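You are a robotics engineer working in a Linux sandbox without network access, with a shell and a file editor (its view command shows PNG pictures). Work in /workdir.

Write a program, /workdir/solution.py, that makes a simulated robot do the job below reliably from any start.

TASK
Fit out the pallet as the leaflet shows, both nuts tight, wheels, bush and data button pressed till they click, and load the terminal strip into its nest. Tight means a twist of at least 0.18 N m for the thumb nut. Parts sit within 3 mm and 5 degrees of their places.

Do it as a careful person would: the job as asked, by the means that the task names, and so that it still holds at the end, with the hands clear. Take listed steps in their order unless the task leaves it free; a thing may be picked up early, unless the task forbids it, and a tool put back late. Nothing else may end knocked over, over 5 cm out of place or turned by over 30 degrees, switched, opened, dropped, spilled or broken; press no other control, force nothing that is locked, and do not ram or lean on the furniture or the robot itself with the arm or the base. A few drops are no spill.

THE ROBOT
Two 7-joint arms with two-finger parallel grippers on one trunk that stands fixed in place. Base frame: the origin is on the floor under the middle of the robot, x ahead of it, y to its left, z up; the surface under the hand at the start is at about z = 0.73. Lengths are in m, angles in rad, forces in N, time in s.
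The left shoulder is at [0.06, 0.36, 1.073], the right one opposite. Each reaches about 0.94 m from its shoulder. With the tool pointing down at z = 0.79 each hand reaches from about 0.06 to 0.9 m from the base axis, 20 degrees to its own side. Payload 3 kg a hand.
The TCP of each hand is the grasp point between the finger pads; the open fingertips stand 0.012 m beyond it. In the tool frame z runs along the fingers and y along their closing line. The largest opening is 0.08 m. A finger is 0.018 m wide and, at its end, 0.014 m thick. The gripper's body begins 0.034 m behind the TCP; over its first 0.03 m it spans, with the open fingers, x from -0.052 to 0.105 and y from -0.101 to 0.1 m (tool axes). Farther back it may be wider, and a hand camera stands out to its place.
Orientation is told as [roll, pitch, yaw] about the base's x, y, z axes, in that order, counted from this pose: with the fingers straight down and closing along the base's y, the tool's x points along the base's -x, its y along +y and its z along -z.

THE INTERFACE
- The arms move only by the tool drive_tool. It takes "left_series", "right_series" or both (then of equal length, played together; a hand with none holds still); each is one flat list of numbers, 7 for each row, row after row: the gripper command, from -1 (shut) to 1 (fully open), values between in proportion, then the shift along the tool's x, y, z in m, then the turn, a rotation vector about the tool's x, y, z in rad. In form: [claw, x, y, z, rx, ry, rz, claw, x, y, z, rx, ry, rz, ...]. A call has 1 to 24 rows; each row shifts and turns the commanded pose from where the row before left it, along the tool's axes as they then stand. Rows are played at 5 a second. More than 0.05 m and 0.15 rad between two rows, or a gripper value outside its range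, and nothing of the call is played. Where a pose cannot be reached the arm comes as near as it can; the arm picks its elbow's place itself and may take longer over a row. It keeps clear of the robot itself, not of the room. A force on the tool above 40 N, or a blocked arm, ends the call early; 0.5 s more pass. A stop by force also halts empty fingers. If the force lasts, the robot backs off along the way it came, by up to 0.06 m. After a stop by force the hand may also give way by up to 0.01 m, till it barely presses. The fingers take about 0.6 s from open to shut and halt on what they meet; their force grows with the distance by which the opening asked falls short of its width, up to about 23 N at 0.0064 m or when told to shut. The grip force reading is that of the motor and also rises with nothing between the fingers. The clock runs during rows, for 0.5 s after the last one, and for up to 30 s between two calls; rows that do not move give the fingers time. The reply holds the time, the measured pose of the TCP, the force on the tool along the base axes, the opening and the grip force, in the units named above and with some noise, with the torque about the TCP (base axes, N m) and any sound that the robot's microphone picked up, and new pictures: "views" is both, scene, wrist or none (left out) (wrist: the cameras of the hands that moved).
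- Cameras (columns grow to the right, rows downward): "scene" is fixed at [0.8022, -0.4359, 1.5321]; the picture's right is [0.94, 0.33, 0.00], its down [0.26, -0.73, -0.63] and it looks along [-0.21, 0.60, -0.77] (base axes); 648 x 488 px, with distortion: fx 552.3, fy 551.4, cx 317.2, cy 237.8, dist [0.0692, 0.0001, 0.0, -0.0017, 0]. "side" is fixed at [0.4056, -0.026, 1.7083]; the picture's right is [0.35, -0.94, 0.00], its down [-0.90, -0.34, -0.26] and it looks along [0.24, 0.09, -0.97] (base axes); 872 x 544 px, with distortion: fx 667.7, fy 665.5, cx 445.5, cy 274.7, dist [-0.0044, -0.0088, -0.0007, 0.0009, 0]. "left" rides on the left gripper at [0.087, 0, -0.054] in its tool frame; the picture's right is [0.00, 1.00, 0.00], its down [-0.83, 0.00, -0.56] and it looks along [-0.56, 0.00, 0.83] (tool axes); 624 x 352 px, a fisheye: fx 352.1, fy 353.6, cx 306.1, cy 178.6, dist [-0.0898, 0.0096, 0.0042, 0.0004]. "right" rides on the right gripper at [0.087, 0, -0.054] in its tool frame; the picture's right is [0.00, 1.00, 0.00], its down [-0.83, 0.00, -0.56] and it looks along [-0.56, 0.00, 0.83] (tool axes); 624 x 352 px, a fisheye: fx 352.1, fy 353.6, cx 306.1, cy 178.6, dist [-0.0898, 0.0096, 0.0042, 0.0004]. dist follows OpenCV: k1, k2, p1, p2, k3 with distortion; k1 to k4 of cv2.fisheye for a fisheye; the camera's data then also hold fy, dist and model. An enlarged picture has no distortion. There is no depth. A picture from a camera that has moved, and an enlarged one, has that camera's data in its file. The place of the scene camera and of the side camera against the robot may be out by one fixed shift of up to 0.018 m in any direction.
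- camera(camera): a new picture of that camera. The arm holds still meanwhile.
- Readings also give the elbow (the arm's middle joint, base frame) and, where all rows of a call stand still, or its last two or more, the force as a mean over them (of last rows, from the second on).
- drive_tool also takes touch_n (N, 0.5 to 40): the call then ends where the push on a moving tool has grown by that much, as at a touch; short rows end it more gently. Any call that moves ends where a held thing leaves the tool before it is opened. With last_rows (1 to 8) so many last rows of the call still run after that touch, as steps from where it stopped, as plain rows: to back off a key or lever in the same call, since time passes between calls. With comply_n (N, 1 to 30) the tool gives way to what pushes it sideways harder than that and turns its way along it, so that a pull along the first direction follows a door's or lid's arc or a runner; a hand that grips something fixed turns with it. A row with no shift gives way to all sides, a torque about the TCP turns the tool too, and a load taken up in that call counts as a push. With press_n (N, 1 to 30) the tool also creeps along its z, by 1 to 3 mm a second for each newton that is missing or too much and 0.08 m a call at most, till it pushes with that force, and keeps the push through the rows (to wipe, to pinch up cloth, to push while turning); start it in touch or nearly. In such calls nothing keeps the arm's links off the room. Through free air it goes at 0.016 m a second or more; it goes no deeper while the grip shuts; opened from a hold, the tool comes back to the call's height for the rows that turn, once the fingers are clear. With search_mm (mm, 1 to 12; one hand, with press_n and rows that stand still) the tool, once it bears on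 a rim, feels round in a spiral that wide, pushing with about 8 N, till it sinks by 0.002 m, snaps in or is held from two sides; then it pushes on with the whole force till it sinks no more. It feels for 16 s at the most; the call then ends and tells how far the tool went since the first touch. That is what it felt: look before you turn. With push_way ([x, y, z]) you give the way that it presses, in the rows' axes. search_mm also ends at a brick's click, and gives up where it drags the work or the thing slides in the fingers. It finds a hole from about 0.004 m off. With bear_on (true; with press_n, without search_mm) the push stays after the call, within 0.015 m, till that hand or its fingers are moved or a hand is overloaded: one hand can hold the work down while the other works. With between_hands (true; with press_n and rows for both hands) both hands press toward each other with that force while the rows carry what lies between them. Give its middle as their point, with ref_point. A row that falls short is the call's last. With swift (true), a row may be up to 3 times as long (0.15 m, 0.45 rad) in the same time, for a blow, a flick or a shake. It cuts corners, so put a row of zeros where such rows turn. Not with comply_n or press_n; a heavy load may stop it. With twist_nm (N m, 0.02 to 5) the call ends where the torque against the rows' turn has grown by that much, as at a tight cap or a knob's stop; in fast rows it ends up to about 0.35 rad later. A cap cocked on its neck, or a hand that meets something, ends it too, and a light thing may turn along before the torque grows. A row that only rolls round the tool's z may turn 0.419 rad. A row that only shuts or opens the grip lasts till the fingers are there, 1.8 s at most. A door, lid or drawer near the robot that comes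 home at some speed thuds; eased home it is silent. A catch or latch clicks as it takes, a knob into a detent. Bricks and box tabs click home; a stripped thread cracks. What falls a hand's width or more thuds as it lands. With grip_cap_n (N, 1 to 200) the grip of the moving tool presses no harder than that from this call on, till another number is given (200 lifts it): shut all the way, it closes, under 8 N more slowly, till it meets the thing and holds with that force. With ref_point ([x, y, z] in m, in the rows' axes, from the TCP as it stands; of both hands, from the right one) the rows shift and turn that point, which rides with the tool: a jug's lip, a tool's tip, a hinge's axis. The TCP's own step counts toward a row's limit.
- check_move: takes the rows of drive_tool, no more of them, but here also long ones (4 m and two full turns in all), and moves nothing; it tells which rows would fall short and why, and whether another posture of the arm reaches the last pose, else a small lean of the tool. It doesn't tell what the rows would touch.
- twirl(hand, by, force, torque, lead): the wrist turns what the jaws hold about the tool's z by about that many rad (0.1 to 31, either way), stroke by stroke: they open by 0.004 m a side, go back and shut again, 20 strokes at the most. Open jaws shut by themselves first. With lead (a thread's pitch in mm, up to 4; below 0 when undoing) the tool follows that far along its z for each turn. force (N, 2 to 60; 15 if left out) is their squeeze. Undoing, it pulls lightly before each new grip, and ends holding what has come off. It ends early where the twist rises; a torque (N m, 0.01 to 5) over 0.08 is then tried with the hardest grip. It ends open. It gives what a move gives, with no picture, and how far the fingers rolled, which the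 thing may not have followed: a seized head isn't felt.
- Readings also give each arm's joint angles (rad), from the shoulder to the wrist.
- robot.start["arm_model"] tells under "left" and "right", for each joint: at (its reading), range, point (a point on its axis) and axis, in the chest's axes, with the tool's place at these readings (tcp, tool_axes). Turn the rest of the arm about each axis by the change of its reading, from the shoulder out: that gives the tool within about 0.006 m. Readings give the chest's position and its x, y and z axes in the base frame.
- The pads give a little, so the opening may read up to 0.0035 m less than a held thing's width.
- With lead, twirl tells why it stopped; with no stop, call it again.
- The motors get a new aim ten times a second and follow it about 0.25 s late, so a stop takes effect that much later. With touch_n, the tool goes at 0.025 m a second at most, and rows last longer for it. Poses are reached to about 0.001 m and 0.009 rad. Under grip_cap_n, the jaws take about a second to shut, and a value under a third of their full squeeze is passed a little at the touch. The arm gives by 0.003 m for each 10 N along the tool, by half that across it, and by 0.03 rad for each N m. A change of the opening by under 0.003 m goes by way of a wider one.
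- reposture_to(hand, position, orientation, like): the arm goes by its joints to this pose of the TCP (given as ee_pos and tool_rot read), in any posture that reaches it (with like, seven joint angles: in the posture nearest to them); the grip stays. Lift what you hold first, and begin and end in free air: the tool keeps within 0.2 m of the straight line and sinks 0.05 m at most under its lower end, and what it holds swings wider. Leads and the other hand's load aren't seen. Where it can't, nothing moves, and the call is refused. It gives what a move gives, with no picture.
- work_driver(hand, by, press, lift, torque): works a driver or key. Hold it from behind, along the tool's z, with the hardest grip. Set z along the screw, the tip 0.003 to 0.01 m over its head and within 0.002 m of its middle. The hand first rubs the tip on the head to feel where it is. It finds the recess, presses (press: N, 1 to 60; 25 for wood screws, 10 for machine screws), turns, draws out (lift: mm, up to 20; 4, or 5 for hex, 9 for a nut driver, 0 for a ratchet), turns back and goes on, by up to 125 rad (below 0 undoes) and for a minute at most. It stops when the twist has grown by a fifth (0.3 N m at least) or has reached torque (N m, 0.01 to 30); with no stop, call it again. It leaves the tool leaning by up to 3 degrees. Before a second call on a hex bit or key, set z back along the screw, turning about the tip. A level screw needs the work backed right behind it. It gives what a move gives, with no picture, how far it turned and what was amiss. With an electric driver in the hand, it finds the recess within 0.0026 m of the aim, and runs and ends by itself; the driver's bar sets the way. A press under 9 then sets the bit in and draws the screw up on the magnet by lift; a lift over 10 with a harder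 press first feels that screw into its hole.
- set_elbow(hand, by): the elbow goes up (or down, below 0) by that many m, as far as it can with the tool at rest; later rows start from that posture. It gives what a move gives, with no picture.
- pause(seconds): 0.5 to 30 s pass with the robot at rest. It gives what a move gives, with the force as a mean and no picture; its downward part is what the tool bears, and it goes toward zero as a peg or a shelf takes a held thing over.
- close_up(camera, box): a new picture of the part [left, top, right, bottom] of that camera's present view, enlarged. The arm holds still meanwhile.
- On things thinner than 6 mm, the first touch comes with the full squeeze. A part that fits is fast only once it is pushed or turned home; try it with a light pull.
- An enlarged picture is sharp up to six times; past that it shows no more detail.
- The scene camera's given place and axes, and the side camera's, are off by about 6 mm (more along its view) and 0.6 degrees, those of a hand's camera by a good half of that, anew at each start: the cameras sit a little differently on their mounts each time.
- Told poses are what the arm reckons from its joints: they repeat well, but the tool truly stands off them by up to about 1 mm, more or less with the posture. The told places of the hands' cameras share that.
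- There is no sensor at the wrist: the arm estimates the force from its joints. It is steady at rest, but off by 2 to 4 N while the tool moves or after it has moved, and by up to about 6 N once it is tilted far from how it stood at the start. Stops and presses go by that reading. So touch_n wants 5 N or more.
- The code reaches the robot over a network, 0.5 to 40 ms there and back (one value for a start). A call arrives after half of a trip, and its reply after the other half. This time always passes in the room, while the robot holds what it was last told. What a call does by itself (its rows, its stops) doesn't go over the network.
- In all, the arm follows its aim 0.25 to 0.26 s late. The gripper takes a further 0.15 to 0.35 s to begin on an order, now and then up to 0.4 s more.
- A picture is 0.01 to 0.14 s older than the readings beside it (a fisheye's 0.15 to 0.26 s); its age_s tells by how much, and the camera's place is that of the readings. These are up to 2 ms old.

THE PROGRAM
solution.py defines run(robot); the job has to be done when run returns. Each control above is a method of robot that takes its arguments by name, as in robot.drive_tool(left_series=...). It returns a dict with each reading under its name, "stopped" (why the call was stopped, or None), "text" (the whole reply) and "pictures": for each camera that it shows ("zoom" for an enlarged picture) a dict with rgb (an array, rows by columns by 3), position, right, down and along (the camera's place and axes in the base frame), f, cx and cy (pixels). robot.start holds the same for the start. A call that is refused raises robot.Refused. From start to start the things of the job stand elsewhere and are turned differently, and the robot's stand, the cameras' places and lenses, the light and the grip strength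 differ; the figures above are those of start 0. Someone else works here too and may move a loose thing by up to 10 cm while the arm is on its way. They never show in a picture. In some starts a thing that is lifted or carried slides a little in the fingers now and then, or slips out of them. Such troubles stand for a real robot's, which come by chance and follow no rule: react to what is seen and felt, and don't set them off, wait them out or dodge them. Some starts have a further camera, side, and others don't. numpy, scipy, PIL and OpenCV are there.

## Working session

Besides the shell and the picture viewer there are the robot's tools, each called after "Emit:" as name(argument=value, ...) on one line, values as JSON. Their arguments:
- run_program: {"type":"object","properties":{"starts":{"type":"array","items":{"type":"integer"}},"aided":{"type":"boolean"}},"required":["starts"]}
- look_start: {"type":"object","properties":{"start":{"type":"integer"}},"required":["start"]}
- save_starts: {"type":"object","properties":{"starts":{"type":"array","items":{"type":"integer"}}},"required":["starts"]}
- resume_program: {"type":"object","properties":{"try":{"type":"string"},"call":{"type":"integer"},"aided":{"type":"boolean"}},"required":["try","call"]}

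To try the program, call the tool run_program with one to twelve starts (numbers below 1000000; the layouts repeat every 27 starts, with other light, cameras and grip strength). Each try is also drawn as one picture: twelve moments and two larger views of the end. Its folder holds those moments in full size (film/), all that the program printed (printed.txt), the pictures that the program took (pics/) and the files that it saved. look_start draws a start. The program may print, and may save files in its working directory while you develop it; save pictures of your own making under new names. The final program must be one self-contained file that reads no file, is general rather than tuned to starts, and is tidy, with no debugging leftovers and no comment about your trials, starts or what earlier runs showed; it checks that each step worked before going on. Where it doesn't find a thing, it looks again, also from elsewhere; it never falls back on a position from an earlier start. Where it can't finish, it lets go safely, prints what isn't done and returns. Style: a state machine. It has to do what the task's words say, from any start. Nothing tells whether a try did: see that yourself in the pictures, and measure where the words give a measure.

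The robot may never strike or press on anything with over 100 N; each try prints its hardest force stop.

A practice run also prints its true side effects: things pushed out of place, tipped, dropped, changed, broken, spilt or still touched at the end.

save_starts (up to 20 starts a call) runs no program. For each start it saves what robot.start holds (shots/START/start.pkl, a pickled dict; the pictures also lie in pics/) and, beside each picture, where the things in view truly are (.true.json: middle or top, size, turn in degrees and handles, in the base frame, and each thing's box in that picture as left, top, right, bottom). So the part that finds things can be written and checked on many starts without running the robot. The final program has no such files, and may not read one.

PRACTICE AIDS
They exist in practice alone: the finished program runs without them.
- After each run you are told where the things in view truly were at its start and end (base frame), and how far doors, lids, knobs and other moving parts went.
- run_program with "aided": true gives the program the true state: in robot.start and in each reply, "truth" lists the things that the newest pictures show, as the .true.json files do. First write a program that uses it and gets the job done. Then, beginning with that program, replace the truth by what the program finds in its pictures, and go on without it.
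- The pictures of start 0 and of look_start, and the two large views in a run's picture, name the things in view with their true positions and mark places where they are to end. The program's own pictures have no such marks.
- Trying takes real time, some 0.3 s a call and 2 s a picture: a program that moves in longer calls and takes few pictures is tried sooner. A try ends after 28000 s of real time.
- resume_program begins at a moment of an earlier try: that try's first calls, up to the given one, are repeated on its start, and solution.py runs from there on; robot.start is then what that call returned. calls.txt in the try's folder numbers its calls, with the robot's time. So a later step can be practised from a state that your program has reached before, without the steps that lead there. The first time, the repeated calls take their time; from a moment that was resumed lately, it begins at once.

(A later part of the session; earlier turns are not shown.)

```bash
cd /workdir && ls && wc -l src/* && cat dev.py ed.py && cat src/a_geometry.py src/b_shapes.py
```

```text
__pycache__
ba.py
built.py
dev.py
ds.py
ed.py
lib0.py
mos.py
pics
runs
shots
solution.py
src
start0
t1.py
t10.py
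t11.py
t2.py
t3.py
t4.py
t5.py
t6.py
t7.py
t8.py
t9.py
tab.py
v
xl.py
  105 src/a_geometry.py
  232 src/b_shapes.py
  200 src/c_vision.py
  158 src/d_arm.py
  123 src/e_bench.py
  185 src/f_finding.py
  302 src/g_planning.py
 1305 total
"""development helpers: loads the src parts into one namespace"""
import glob,os
def load(upto='z'):
    src=''.join(open(f).read() for f in sorted(glob.glob('/workdir/src/*.py')) if os.path.basename(f)[0]<=upto)
    open('/workdir/built.py','w').write(src)
    return src
def overlay(view,items,scale=1,gain=1.4):
    import cv2,numpy as np
    im=cv2.convertScaleAbs(cv2.resize(view.rgb,None,fx=scale,fy=scale,interpolation=cv2.INTER_CUBIC),alpha=gain)
    cols=[(255,0,255),(0,255,255),(255,255,0),(0,255,0)]
    for k,(shape,where) in enumerate(items):
        _,px,_=view.edge_samples(shape,where)
        for u in (px+.5)*scale-.5: cv2.circle(im,tuple(np.round(u*16).astype(int).tolist()),12,cols[k%4],-1,cv2.LINE_AA,4)
    return im
def sheet(ims,name,cols=3):
    import cv2,numpy as np
    H=max(i.shape[0] for i in ims); W=max(i.shape[1] for i in ims)
    ims=[np.pad(i,((0,H-i.shape[0]),(0,W-i.shape[1]),(0,0))) for i in ims]
    while len(ims)%cols: ims.append(ims[0]*0)
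    cv2.imwrite(name,np.vstack([np.hstack(ims[i:i+cols]) for i in range(0,len(ims),cols)])[:,:,::-1])
if __name__=='__main__': load()
def sub(f,a,b,n=1):
    f='/workdir/'+f; s=open(f).read(); assert a in s,(f,a); open(f,'w').write(s.replace(a,b) if n==0 else s.replace(a,b,n))
def cut(f,a,b,new):
    """replace from the start of a up to the start of b (None: the end)"""
    f='/workdir/'+f; s=open(f).read(); i=s.index(a); j=len(s) if b is None else s.index(b,i+1); open(f,'w').write(s[:i]+new+s[j:])
import itertools
import math
import re
from dataclasses import dataclass
from enum import Enum, auto
from functools import cache, cached_property

import cv2
import numpy as np
from scipy.ndimage import gaussian_filter1d
from scipy.optimize import linear_sum_assignment
from scipy.spatial.transform import Rotation

MM = 0.001
DEG = math.pi / 180
UP = np.array([0.0, 0.0, 1.0])
HANDS = ("left", "right")


# ---------------------------------------------------------------- rigid poses

def turn(vector):
    """Rotation matrix of a rotation vector."""
    return cv2.Rodrigues(np.asarray(vector, float))[0]


def turn_vector(rotation):
    return Rotation.from_matrix(rotation).as_rotvec()


def about_x(angle):
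    return turn([angle, 0, 0])


def about_y(angle):
    return turn([0, angle, 0])


def about_z(angle):
    return turn([0, 0, angle])


def pose(position=(0, 0, 0), rotation=None):
    matrix = np.eye(4)
    matrix[:3, 3] = position
    if rotation is not None:
        matrix[:3, :3] = rotation
    return matrix


def inverse(p):
    return pose(-p[:3, :3].T @ p[:3, 3], p[:3, :3].T)


def apply(p, points):
    return np.asarray(points) @ p[:3, :3].T + p[:3, 3]


def shifted(p, vector):
    return pose(p[:3, 3] + vector, p[:3, :3])


def raised(p, height):
    return shifted(p, height * UP)


def unit(vector):
    return vector / (np.linalg.norm(vector, axis=-1, keepdims=True) + 1e-12)


def square_to(vector, axis):
    """The part of the vector that is square to a unit axis."""
    return vector - (vector * axis).sum(-1, keepdims=True) * axis


def wrap(angle):
    return (angle + math.pi) % (2 * math.pi) - math.pi


def yaw_of(p):
    return math.atan2(p[1, 0], p[0, 0])


def angle_between(a, b):
    return math.acos(np.clip(unit(a) @ unit(b), -1, 1))


def swing(a, b):
    """Smallest rotation that takes direction a to direction b."""
    axis = np.cross(a, b)
    if np.linalg.norm(axis) < 1e-9:
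        axis = np.cross(a, [1, 0, 0] if abs(a[0]) < 0.9 else [0, 1, 0])
    return turn(unit(axis) * angle_between(a, b))


def distance(p, q):
    return float(np.linalg.norm(p[:3, 3] - q[:3, 3]))


TOOL_DOWN = np.diag([-1.0, 1.0, -1.0])


def tool_rotation(yaw, lean=0.0):
    """Fingers down, turned by yaw; a positive lean tips the hand toward its camera's side."""
    return about_z(yaw) @ about_y(-lean) @ TOOL_DOWN


# ---------------------------------------------------------------- models of the parts

class Shape:
    """A part as the edges that a camera sees and the solids that hide things. Built in mm."""

    def __init__(self, spacing, roughness=0.3):
        self.spacing, self.roughness = spacing, roughness * MM
        self.edges = np.zeros((0, 4, 3))  # point, tangent and the normals of the two faces
        self.walls = []                   # upright cylinders whose outline is an edge
        self.solids = []                  # (is round, middle, half size)

    def _add_edges(self, points, *directions):
        columns = [points * MM] + [np.broadcast_to(d, points.shape) for d in directions]
        self.edges = np.concatenate([self.edges, np.stack(columns, 1)])
        return self

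    def ring(self, radius, z, at=(0, 0), faces=(90, 0)):
        """A level circle; its faces' normals rise by these angles from straight outward."""
        count = max(10, round(2 * math.pi * radius / min(self.spacing, 1.5)))
        angles = np.arange(count) * 2 * math.pi / count
        out = np.c_[np.cos(angles), np.sin(angles), np.zeros(count)]
        normals = [out * math.cos(a * DEG) + UP * math.sin(a * DEG) for a in faces]
        return self._add_edges(out * radius + [*at, z], np.cross(UP, out), *normals)

    def line(self, start, end, normal_a, normal_b):
        start, end = np.array(start, float), np.array(end, float)
        count = max(3, round(np.linalg.norm(end - start) / self.spacing))
        points = start + np.outer((np.arange(count) + 0.5) / count, end - start)
        return self._add_edges(points, unit(end - start), normal_a, normal_b)

    def recess(self, middle, half, z):
        """The rim of a rectangular hole in a level face."""
        (x, y), (dx, dy) = middle, half
        for side in (-1, 1):
            self.line((x + side * dx, y - dy, z), (x + side * dx, y + dy, z), UP, UP)
            self.line((x - dx, y + side * dy, z), (x + dx, y + side * dy, z), UP, UP)
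        return self

    def solid(self, is_round, middle, half):
        self.solids.append((is_round, np.array(middle) * MM, np.array(half) * MM))
        return self

    def cylinder(self, radius, bottom, top, at=(0, 0)):
        self.walls.append((np.array(at) * MM, radius * MM, bottom * MM, top * MM))
        return self.solid(True, (*at, (bottom + top) / 2), (radius, radius, (top - bottom) / 2))

    def block(self, half_x, half_y, bottom, top, foot=True):
        middle = np.array([0, 0, (bottom + top) / 2])
        half = np.array([half_x, half_y, (top - bottom) / 2])
        axes = np.eye(3)
        for along, (a, b) in enumerate(((1, 2), (0, 2), (0, 1))):
            for sa, sb in itertools.product((-1, 1), repeat=2):
                if foot or (b == 2 and sb > 0):
                    centre = middle + half * (sa * axes[a] + sb * axes[b])
                    reach = half * axes[along]
                    self.line(centre - reach, centre + reach, sa * axes[a], sb * axes[b])
        return self.solid(False, middle, half)

    def seen_edges(self, eye):
        """Points and tangents of the edges that show from eye, all in the part's frame."""
        sight = eye - self.edges[:, 0]
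        facing = np.maximum((sight * self.edges[:, 2]).sum(1), (sight * self.edges[:, 3]).sum(1))
        points, tangents = [self.edges[facing > 0, 0]], [self.edges[facing > 0, 1]]
        for at, radius, bottom, top in self.walls:
            offset = eye[:2] - at
            if np.linalg.norm(offset) > 2 * radius:
                bearing = math.atan2(offset[1], offset[0])
                spread = math.acos(radius / np.linalg.norm(offset))
                count = max(3, round((top - bottom) / (min(self.spacing, 1.5) * MM)))
                heights = bottom + (np.arange(count) + 0.5) / count * (top - bottom)
                for angle in (bearing - spread, bearing + spread):
                    foot = at + radius * np.array([math.cos(angle), math.sin(angle)])
                    points.append(np.c_[np.tile(foot, (count, 1)), heights])
                    tangents.append(np.tile(UP, (count, 1)))
        points, tangents = np.vstack(points), np.vstack(tangents)
        shown = ~self.hides(points, eye, -0.15 * MM)
        return points[shown], tangents[shown]

    def hides(self, points, eye, margin):
        """Which sight lines from the points to eye cross a solid grown by margin."""
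        ray = eye - points
        ray[np.abs(ray) < 1e-9] = 1e-9
        hidden = np.zeros(len(points), bool)
        for is_round, middle, half in self.solids:
            start, size = points - middle, half + margin
            low, high = (-size - start) / ray, (size - start) / ray
            enter = np.maximum(np.minimum(low, high).max(1), 0)
            leave = np.minimum(np.maximum(low, high).min(1), 1)
            if is_round:
                a = (ray[:, :2] ** 2).sum(1)
                b = (ray[:, :2] * start[:, :2]).sum(1)
                root = np.sqrt(np.maximum(b * b - a * ((start[:, :2] ** 2).sum(1) - size[0] ** 2), 0))
                enter, leave = np.maximum(enter, (-b - root) / a), np.minimum(leave, (root - b) / a)
            hidden |= leave > enter
        return hidden

    def hulls(self):
        """The corner points of each solid."""
        angles = np.arange(24) * 15 * DEG
        circle = np.array([(math.cos(a), math.sin(a), z) for z in (-1, 1) for a in angles])
        cube = np.array(list(itertools.product((-1, 1), repeat=3)))
        return [middle + half * (circle if is_round else cube) for is_round, middle, half in self.solids]

    @cached_property
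    def skin(self):
        """Points all round the part."""
        return np.vstack([self.edges[:, 0], *self.hulls()])


# Places on the pallet in mm: x away from the robot, y to its left, z from the plate's top.
PLATE_HALF = (66, 81)
PLATE_THICKNESS = 17
DOWEL_HOLES = ((18.5, 30), (18.5, -30))
STUDS = ((0, 62), (0, -62))
POSTS = ((54, 69), (54, -69), (-54, 69), (-54, -69))
BUSH_HOLE = (-49.1, -26)
BUTTON_HOLE = (49, 0)
FLAG_SLOT = (-50, 24)
POCKET = (-7, 0)


def pallet_shape():
    shape = Shape(3).block(*PLATE_HALF, -PLATE_THICKNESS, 0, foot=False)
    shape.recess(FLAG_SLOT, (2.43, 13.5), 0).ring(6.5, 0, BUSH_HOLE).ring(5.25, 0, BUTTON_HOLE)
    for at in DOWEL_HOLES:
        shape.ring(4.27, 0, at)
    for at in POSTS:
        shape.cylinder(4, 1.5, 14, at).ring(2.8, 15.2, at).solid(True, (*at, 14.5), (3, 3, 0.6))
    for at in STUDS:
        shape.solid(True, (*at, 15), (3, 3, 15))
    return shape


def nest_shape():
    shape = Shape(2.5).block(28, 76, -8, 8).recess(POCKET, (15.5, 44.5), 8)
    for at in DOWEL_HOLES:
        shape.ring(4.6, 8, at, (90, 90)).ring(4.6, -8, at, (-90, -90))
    for at in STUDS:
        shape.ring(4.15, 8, at, (90, 90)).ring(4.15, -8, at, (-90, -90))
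    return shape


def strip_shape():
    shape = Shape(2).block(15, 44, -8, 8)
    for side, index in itertools.product((-1, 1), range(12)):
        shape.ring(1.9, 8.05, (side * 9.85, (index - 5.5) * 7.22), (90, 90))
    return shape


def dowel_shape():
    shape = Shape(1).cylinder(4, -16.6, 16.6)
    for end in (-1, 1):
        shape.ring(2.8, 18 * end, faces=(90 * end, 45 * end)).solid(True, (0, 0, 17.3 * end), (2.8, 2.8, 0.7))
    return shape


def wheel_shape():
    shape = Shape(1).cylinder(13, -5, 5)
    for end in (-1, 1):
        shape.ring(12.85, 5.85 * end, faces=(90 * end, 0)).ring(4.25, 5 * end, faces=(135 * end, 135 * end))
    return shape


def nut_shape():
    shape = Shape(1, roughness=0.6).cylinder(12.7, -5, 5).cylinder(7, -10, -5)
    shape.ring(12.5, 5).ring(12.5, -5, faces=(-90, 0)).ring(3.4, 5, faces=(90, 90))
    return shape.ring(7, -10, faces=(-90, 0)).ring(3.4, -10, faces=(-90, -90))


def bush_shape():
    shape = Shape(1).cylinder(9, -6, 5).cylinder(6, -14.3, -6)
    shape.ring(8.85, 5.85).ring(9, -6, faces=(-90, 0)).ring(4, 5, faces=(135, 135))
    return shape.ring(5.8, -14.6, faces=(-90, 0))


def button_shape():
    shape = Shape(1).cylinder(12, -5.5, 4).cylinder(5, -13.8, -5.5)
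    shape.ring(10.5, 5.5, faces=(90, 45)).ring(12, 4, faces=(45, 0)).ring(12, -5.5, faces=(-90, 0))
    return shape.ring(4.8, -14.1, faces=(-90, 0)).solid(True, (0, 0, 4.7), (10.5, 10.5, 0.8))


def flag_shape():
    return Shape(1).block(2, 13, -15.8, 15.8).recess((0, 0), (0.8, 11.8), 17).solid(False, (0, 0, 0), (0.8, 11.8, 17))


# Places on the kit's board in mm, from the middle of its top.
BOARD_HALF = (130, 310)
BOARD_THICKNESS = 10
DOWEL_HOLDERS = ((-70, 135), (-5, 135))
FLAG_HOLDER = (0, -140)
LEAFLET_HALF_WIDTH, LEAFLET_HEIGHT, LEAFLET_DEPTH = 210, 265, 153


def board_shape():
    shape = Shape(10).block(*BOARD_HALF, -BOARD_THICKNESS, 0, foot=False)
    for at, radius, height in (*((at, 9, 12) for at in DOWEL_HOLDERS), ((0, -205), 11, 10), ((0, -270), 10, 10)):
        shape.ring(radius, height, at).solid(True, (*at, height / 2), (radius, radius, height / 2))
    return shape.recess(FLAG_HOLDER, (7, 18), 10).solid(False, (*FLAG_HOLDER, 5), (7, 18, 5))


def surroundings_shape():
    """Where the hands keep out, seen from the board: the kit to its right and the wall to its left."""
    shape = Shape(1).solid(False, (50, -450, 0), (200, 55, 18)).solid(False, (150, -700, 0), (300, 195, 250))
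    return shape.solid(False, (0, 700, 0), (600, 145, 600))


def leaflet_shape():
    """The sloping card, from the middle of its foot; a fine stair stands for its body."""
    shape, half, back, steps = Shape(8), LEAFLET_HALF_WIDTH, LEAFLET_DEPTH, 50
    shape.line((0, -half, 1), (0, half, 1), UP, UP)
    for y in (-half, half):
        shape.line((0, y, 1), (back, y, LEAFLET_HEIGHT), UP, UP)
    for step in range(steps):
        front, top = (step + 1) / steps * back, (step + 1) / steps * LEAFLET_HEIGHT
        shape.solid(False, ((front + back) / 2, 0, top / 2), ((back - front) / 2, half, top / 2))
    return shape


def hand_shape(opening):
    """A hand in its tool frame, with the fingers that far apart."""
    shape, gap = Shape(1), opening / MM / 2
    for side in (-1, 1):
        for near, far, thickness, half_width in FINGER_SECTIONS:
            shape.solid(False, (0, side * (gap + thickness / 2), (near + far) / 2),
                        (half_width, thickness / 2, (far - near) / 2))
    return shape


# A finger along the tool's z: from, to, thickness and half width in mm.
FINGER_SECTIONS = ((4, 12.5, 14, 9), (-12, 4, 17, 9.5), (-22, -12, 22, 10.5), (-34, -22, 27, 11))
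```

```bash
cd /workdir && cat src/c_vision.py src/d_arm.py
```

```text
# ---------------------------------------------------------------- pictures and model fitting

class View:
    """A picture with its camera, and the things known to stand in front of others in it."""

    def __init__(self, picture, correction=None):
        self.picture = picture
        self.rgb = picture["rgb"]
        axes = np.column_stack([picture[key] for key in ("right", "down", "along")])
        self.told = pose(picture["position"], Rotation.from_matrix(axes).as_matrix())
        self.pose = self.told if correction is None else self.told @ correction
        self.focal = np.array([picture["f"], picture.get("fy", picture["f"])])
        self.centre = np.array([picture["cx"], picture["cy"]])
        self.size = np.array(self.rgb.shape[1::-1])
        self.lens = picture["dist"] if picture.get("model") == "fisheye" else None
        self.log = np.log(cv2.GaussianBlur(self.rgb.astype(np.float32), (0, 0), 0.7) + 12)
        self.screens = []
        self.edge_maps = {}

    @property
    def eye(self):
        return self.pose[:3, 3]

    def project(self, points):
        return pixels_of(apply(inverse(self.pose), np.atleast_2d(points)), self.focal, self.centre, self.lens)

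    def ray(self, pixel):
        flat = (np.asarray(pixel) - self.centre) / self.focal
        if self.lens is not None:
            flat = cv2.fisheye.undistortPoints(flat.reshape(1, 1, 2), np.eye(3), np.array(self.lens))[0, 0]
        return unit(self.pose[:3, :3] @ np.append(flat, 1))

    def on_level(self, pixel, height):
        ray = self.ray(pixel)
        return self.eye + ray * (height - self.eye[2]) / ray[2]

    def pixel_size(self, point):
        return np.linalg.norm(point - self.eye) / self.focal[0]

    def shows(self, points):
        """Which points are inside the picture and not behind a known thing."""
        pixels = self.project(points)
        shown = (pixels > 3).all(1) & (pixels < self.size - 4).all(1)
        for shape, where in self.screens:
            back = inverse(where)
            shown &= ~shape.hides(apply(back, points), apply(back, self.eye), 0.4 * MM)
        return shown

    def edge_samples(self, shape, where):
        """The part's edges in view: their points in space, their pixels and their normals there."""
        points, tangents = shape.seen_edges(apply(inverse(where), self.eye))
        points, tangents = apply(where, points), tangents @ where[:3, :3].T
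        shown = self.shows(points)
        points, tangents = points[shown], tangents[shown]
        pixels = self.project(points)
        along = unit(self.project(points + 0.1 * MM * tangents) - pixels)
        return points, pixels, np.c_[-along[:, 1], along[:, 0]]

    def slopes_across(self, pixels, normals, reach, blur):
        """Colour change per pixel along each normal, at the returned offsets."""
        step = max(0.5, blur / 2)
        count = math.ceil((reach + 2 * blur + 1) / step)
        offsets = np.arange(-count, count + 1) * step
        line = pixels[:, None] + normals[:, None] * offsets[:, None]
        along = np.c_[normals[:, 1], -normals[:, 0]][:, None]
        profile = sum(cv2.remap(self.log, (line + side * along).astype(np.float32), None, cv2.INTER_LINEAR,
                                borderMode=cv2.BORDER_REPLICATE) for side in (-3, -1.5, 0, 1.5, 3)) / 5
        slope = gaussian_filter1d(profile, blur / step, axis=1, order=1) / step
        return offsets, np.linalg.norm(slope, axis=2)

    def nearest_edges(self, pixels, normals, reach):
        """For each pixel the offset of the best edge within reach, and that edge's clearness."""
        blur = max(0.8, reach / 8)
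        offsets, slope = self.slopes_across(pixels, normals, reach, blur)
        inner = slope[:, 1:-1]
        peak = (inner >= slope[:, 2:]) & (inner >= slope[:, :-2]) & (np.abs(offsets[1:-1]) <= reach)
        best = np.argmax(peak * inner * np.exp(-(offsets[1:-1] / reach) ** 2), 1)
        rows = np.arange(len(pixels))
        before, top, after = (slope[rows, best + k] for k in range(3))
        fine = np.clip((before - after) / np.minimum(2 * (before - 2 * top + after), -1e-9), -0.5, 0.5)
        contrast = top * math.hypot(blur, 1.1)
        clearness = peak[rows, best] * np.clip((contrast - 0.025) / 0.045, 0, 1)
        return offsets[best + 1] + fine * (offsets[1] - offsets[0]), clearness

    def edge_map(self, blur):
        """For eight directions of an edge's normal, how clear such an edge is at each pixel."""
        if blur not in self.edge_maps:
            smooth = cv2.GaussianBlur(self.log, (0, 0), blur)
            across, down = (cv2.Sobel(smooth, cv2.CV_32F, *order, ksize=1) / 2 for order in ((1, 0), (0, 1)))
            slopes = [np.linalg.norm(across * math.cos(a) + down * math.sin(a), axis=2) for a in np.arange(8) * math.pi / 8]
            contrast = np.array(slopes) * math.hypot(blur, 1.1)
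            self.edge_maps[blur] = contrast / (contrast + 0.06)
        return self.edge_maps[blur]

    def best_shift(self, shape, where, reach):
        """The pose, moved across the line of sight by up to reach, where its edges show best."""
        _, pixels, normals = self.edge_samples(shape, where)
        size = self.pixel_size(where[:3, 3])
        step = max(1, round(0.5 * MM / size))
        steps = np.arange(-int(reach / size / step), int(reach / size / step) + 1) * step
        shifts = np.stack(np.meshgrid(steps, steps), -1).reshape(-1, 2)
        spots = np.clip(pixels[::2].round().astype(int) + shifts[:, None], 0, self.size - 1)
        directions = (np.arctan2(normals[::2, 1], normals[::2, 0]) * 8 / math.pi).round().astype(int) % 8
        best = shifts[self.edge_map(step)[directions, spots[..., 1], spots[..., 0]].sum(1).argmax()]
        origin = self.project(where[:3, 3])[0]
        return shifted(where, (self.ray(origin + best) - self.ray(origin)) * np.linalg.norm(where[:3, 3] - self.eye))


def pixels_of(local, focal, centre, lens):
    """Pixels of points given in a camera's frame; lens holds a fisheye's coefficients."""
    if lens is None:
        return local[:, :2] / np.maximum(local[:, 2:], 1e-3) * focal + centre
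    radius = np.linalg.norm(local[:, :2], axis=1) + 1e-12
    angle = np.arctan2(radius, local[:, 2])
    bent = angle * (1 + sum(k * angle ** (2 * i + 2) for i, k in enumerate(lens)))
    return local[:, :2] * (bent / radius)[:, None] * focal + centre


def edge_equations(view, shape, where, reach):
    """Linearised edge errors in m: their points, their gradients in space, their values, weights."""
    points, pixels, normals = view.edge_samples(shape, where)
    if len(points) == 0:
        return points, points, np.zeros(0), np.zeros(0)
    size = view.pixel_size(where[:3, 3])
    offsets, clearness = view.nearest_edges(pixels, normals, max(reach / size, 2))
    gradient = np.stack([((view.project(points + 1e-5 * axis) - pixels) * normals).sum(1) / 1e-5
                         for axis in np.eye(3)], 1)
    return points, gradient * size, offsets * size, clearness


def robust_solve(rows, errors, weights, scale, prior_rows, prior_errors):
    """Least squares that discounts errors beyond scale; the prior's rows are in standard deviations."""
    step = np.zeros(rows.shape[1])
    for widen in (3, 2, 1, 1):
        weight = weights / (1 + ((errors - rows @ step) / (scale * widen)) ** 2) / (3 * scale) ** 2
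        normal = (rows.T * weight) @ rows + prior_rows.T @ prior_rows
        step = np.linalg.solve(normal, (rows.T * weight) @ errors + prior_rows.T @ prior_errors)
    return step


def nudged(where, step):
    return pose(where[:3, 3] + step[:3], turn(step[3:]) @ where[:3, :3])


def difference(a, b):
    """Shift and turn, along the base axes, from pose b to pose a."""
    return np.r_[a[:3, 3] - b[:3, 3], turn_vector(a[:3, :3] @ b[:3, :3].T)]


def fit(shape, start, views, slack, reaches=(2, 1.2, 0.7, 0.4), axes=None, prior=None):
    """Refines a pose by the part's edges. slack is how far (mm, degrees) it may differ from the prior
    along and about the axes. Returns the pose and the share of its edges that were found."""
    prior = start if prior is None else prior
    axes = np.eye(3) if axes is None else axes
    prior_rows = np.kron(np.eye(2), axes.T) / (np.array(slack) * np.repeat([MM, DEG], 3))[:, None]
    where = start
    for reach in np.array(reaches) * MM:
        points, gradient, errors, weights = (
            np.concatenate(part) for part in zip(*(edge_equations(v, shape, where, reach) for v in views)))
        if weights.sum() < 8:
            return where, 0.0
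        rows = np.c_[gradient, np.cross(points - where[:3, 3], gradient)]
        pull = prior_rows @ difference(prior, where)
        where = nudged(where, robust_solve(rows, errors, weights, reach / 4, prior_rows, pull))
    return where, agreement(shape, where, views)


def agreement(shape, where, views):
    """The share of the part's edges that the pictures show where they should be."""
    found, total = 0.0, 0
    for view in views:
        tolerance = max(shape.roughness, 0.9 * view.pixel_size(where[:3, 3]))
        _, _, errors, clearness = edge_equations(view, shape, where, 1.5 * tolerance)
        found += (clearness * (np.abs(errors) < tolerance)).sum()
        total += len(errors)
    return found / max(total, 20)


def calibrate(views, shape, start):
    """How a hand's camera truly sits, from pictures of one still part: (correction, part's pose)."""
    correction, where = np.eye(4), start
    spread = np.r_[[5 * MM] * 3, [0.6 * DEG] * 3, [30 * MM] * 2, 0.4 * MM, [0.1 * DEG] * 2, 10 * DEG]
    for reach in np.array([5, 3, 2, 1.2, 0.8, 0.6, 0.6]) * MM:
        blocks = []
        for view in views:
            view.pose = view.told @ correction
            points, gradient, errors, weights = edge_equations(view, shape, where, reach)
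            local, slope = apply(inverse(view.pose), points), gradient @ view.pose[:3, :3]
            blocks.append(np.c_[-slope, -np.cross(local, slope), gradient,
                                np.cross(points - where[:3, 3], gradient), errors, weights])
        table = np.vstack(blocks)
        pull = np.r_[difference(np.eye(4), correction), difference(start, where)] / spread
        step = robust_solve(table[:, :12], table[:, 12], table[:, 13], reach / 3, np.diag(1 / spread), pull)
        correction = correction @ pose(step[:3], turn(step[3:6]))
        where = nudged(where, step[6:])
    for view in views:
        view.pose = view.told @ correction
    return correction, where


# ---------------------------------------------------------------- the arms

class Mishap(Exception):
    """A step did not work out; the state machine takes stock and goes on from there."""


WRIST_BEHIND, WRIST_ASIDE = 0.207, 0.088
UPPER_ARM, FOREARM = 0.327, 0.393
LONGEST_SHIFT, LONGEST_TURN, MOST_ROWS = 0.045, 0.14, 24
GIVE_PER_NEWTON = 0.3 * MM


class Arm:
    """One arm: where it stands, where it was told to go, what it reaches, and its camera."""

    def __init__(self, robot, hand, readings):
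        self.robot, self.hand, self.readings = robot, hand, readings
        self.side = 1 if hand == "left" else -1
        model = robot.start["arm_model"][hand]
        self.shoulder = np.array(robot.start["chest position"]) + model["point"][0]
        self.roll_range = model["range"][6]
        self.aim = self.pose
        self.claw = 1.0
        self.camera = View(robot.start["pictures"][hand])
        self.mount = inverse(self.pose) @ self.camera.told
        self.correction = np.eye(4)
        self.home = pose((0.42, 0.4 * self.side, 1.03), TOOL_DOWN)

    @property
    def pose(self):
        rotation = Rotation.from_euler("xyz", self.readings[self.hand + "_tool_rot"]).as_matrix()
        return pose(self.readings[self.hand + "_ee_pos"], rotation @ TOOL_DOWN)

    @property
    def opening(self):
        return self.readings[self.hand + "_opening"]

    @property
    def twist(self):
        return self.readings[self.hand + "_ft_torque"][2]

    def posture(self, poses):
        """For tool poses, with the elbow up: the reach to spare, the last joint's angle and the wrist's place."""
        axis = poses[:, :3, 2]
        flange, elbow = poses[:, :3, 3] - WRIST_BEHIND * axis, self.shoulder
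        for _ in range(3):
            aside = unit(square_to(elbow - flange, axis))
            wrist = flange + WRIST_ASIDE * aside
            span = np.linalg.norm(wrist - self.shoulder, axis=1, keepdims=True)
            along = np.minimum((UPPER_ARM ** 2 - FOREARM ** 2 + span ** 2) / (2 * span), UPPER_ARM)
            outward = (wrist - self.shoulder) / span
            elbow = self.shoulder + along * outward + np.sqrt(UPPER_ARM ** 2 - along ** 2) * unit(square_to(UP, outward))
        inward = unit(square_to(self.shoulder - flange, UP))
        bent = ((unit(wrist - elbow) * axis).sum(1) < math.cos(20 * DEG)) & ((aside * inward).sum(1) > 0.3)
        roll = self.side * np.arctan2((aside * poses[:, :3, 1]).sum(1), (aside * poses[:, :3, 0]).sum(1))
        middle = np.mean(self.roll_range)
        return np.where(bent, UPPER_ARM + FOREARM - span[:, 0], -1), middle + wrap(roll - middle), wrist

    def bearing(self, point):
        return math.atan2(point[1] - self.shoulder[1], point[0] - self.shoulder[0])

    def way(self, goal, shares):
        """Poses on the straight way to the goal, turning the way round that the last joint allows."""
        ends = []
        for end in (self.aim, goal):
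            lean = swing(-UP, end[:3, 2])
            _, (roll,), (wrist,) = self.posture(end[None])
            about = self.bearing(wrist) + self.side * roll
            yaw = about + wrap(yaw_of(lean.T @ end[:3, :3] @ TOOL_DOWN) - about)
            ends.append(np.r_[end[:3, 3], turn_vector(lean), yaw])
        steps = (ends[0] + share * (ends[1] - ends[0]) for share in shares)
        return np.array([pose(step[:3], turn(step[3:6]) @ tool_rotation(step[6])) for step in steps])

    def note(self, reply):
        """Keeps the readings of a reply and counts the clicks heard."""
        self.readings.update({key: value for key, value in reply.items() if key.startswith(HANDS)})
        self.readings["clicks"] += len(re.findall(r"heard: .*(snap|click)", reply["text"]))
        return reply

    def set_opening(self, width):
        self.claw = float(np.clip(width / 0.04 - 1, -1, 1))

    def still(self, count):
        return [[self.claw] + [0.0] * 6] * count

    def rows_to(self, goal, step=LONGEST_SHIFT, turn_step=LONGEST_TURN):
        """Rows that take the commanded pose straight to the goal."""
        start, rows = self.aim, []
        change = difference(goal, start)
        count = max(1, math.ceil(np.linalg.norm(change[:3]) / step), math.ceil(np.linalg.norm(change[3:]) / turn_step))
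        for index in range(1, count + 1):
            local = inverse(self.aim) @ nudged(start, change * index / count)
            rows += self.own_rows([np.r_[local[:3, 3], turn_vector(local[:3, :3])]])
        return rows

    def own_rows(self, steps):
        """Rows for shifts and turns along the tool's own axes."""
        steps = np.round(steps, 4)
        for step in steps:
            self.aim = self.aim @ pose(step[:3], turn(step[3:]))
        return [[self.claw, *step] for step in steps.tolist()]

    def play(self, rows, **options):
        """Plays rows. Returns whether they were stopped as the options ask; any other stop is a mishap."""
        for first in range(0, len(rows), MOST_ROWS):
            series = [number for row in rows[first:first + MOST_ROWS] for number in row]
            reply = self.note(self.robot.drive_tool(**{self.hand + "_series": series}, **options))
            stop = reply["stopped"] or ("out of reach" if "out of reach" in reply["text"] else None)
            if stop or "press_n" in options:
                self.aim = self.pose
            if stop and not (options and re.search("asked|sank|feel|felt|search", stop)):
                raise Mishap(f"the {self.hand} arm was {stop}")
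            if stop:
                return True
        return False

    def move(self, *goals, step=LONGEST_SHIFT, settle=0):
        """Moves through free air, then rests for some rows."""
        self.play([row for goal in goals for row in self.rows_to(goal, step)] + self.still(settle))
        if settle:
            error = difference(self.pose, self.aim)
            self.aim = nudged(self.aim, error * (1 if np.linalg.norm(error[:3]) > 1.5 * MM else 0.3))

    def feel_to(self, goal, force, step=0.004):
        """Moves to the goal unless something pushes back with that force first. Returns whether it did."""
        return self.play(self.rows_to(goal, step), touch_n=force)

    def push_down(self, height, force):
        """Goes straight down to bear with that force on something expected at that height."""
        depth = max(self.aim[2, 3] - height, 0) + force * GIVE_PER_NEWTON + 2 * MM
        return self.feel_to(raised(self.aim, -depth), force, step=0.003)

    def work_fingers(self, width):
        self.set_opening(width)
        self.play(self.still(1))

    def looking_at(self, point, reach, rotation):
        """The tool's pose, turned so, that has the point in the middle of the picture at that distance."""
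        return pose(point - rotation @ apply(self.mount, [0, 0, reach]), rotation)

    def view_of(self, picture):
        view = View(picture, self.correction)
        view.screens = [(hand_shape(self.opening), self.pose)]
        return view

    def overview(self):
        return self.view_of(self.robot.camera(camera=self.hand)["pictures"][self.hand])

    def close_up(self, point, radius):
        """An enlarged picture of a ball round the point."""
        camera = self.camera
        local = apply(inverse(self.pose @ self.mount @ self.correction), [point])
        half = np.clip(radius / np.linalg.norm(local) * camera.focal[0], 52, camera.size[1] / 2)
        middle = np.clip(pixels_of(local, camera.focal, camera.centre, camera.lens)[0], half, camera.size - half)
        box = np.r_[middle - half, middle + half].round().astype(int).tolist()
        return self.view_of(self.robot.close_up(camera=self.hand, box=box)["pictures"]["zoom"])
```

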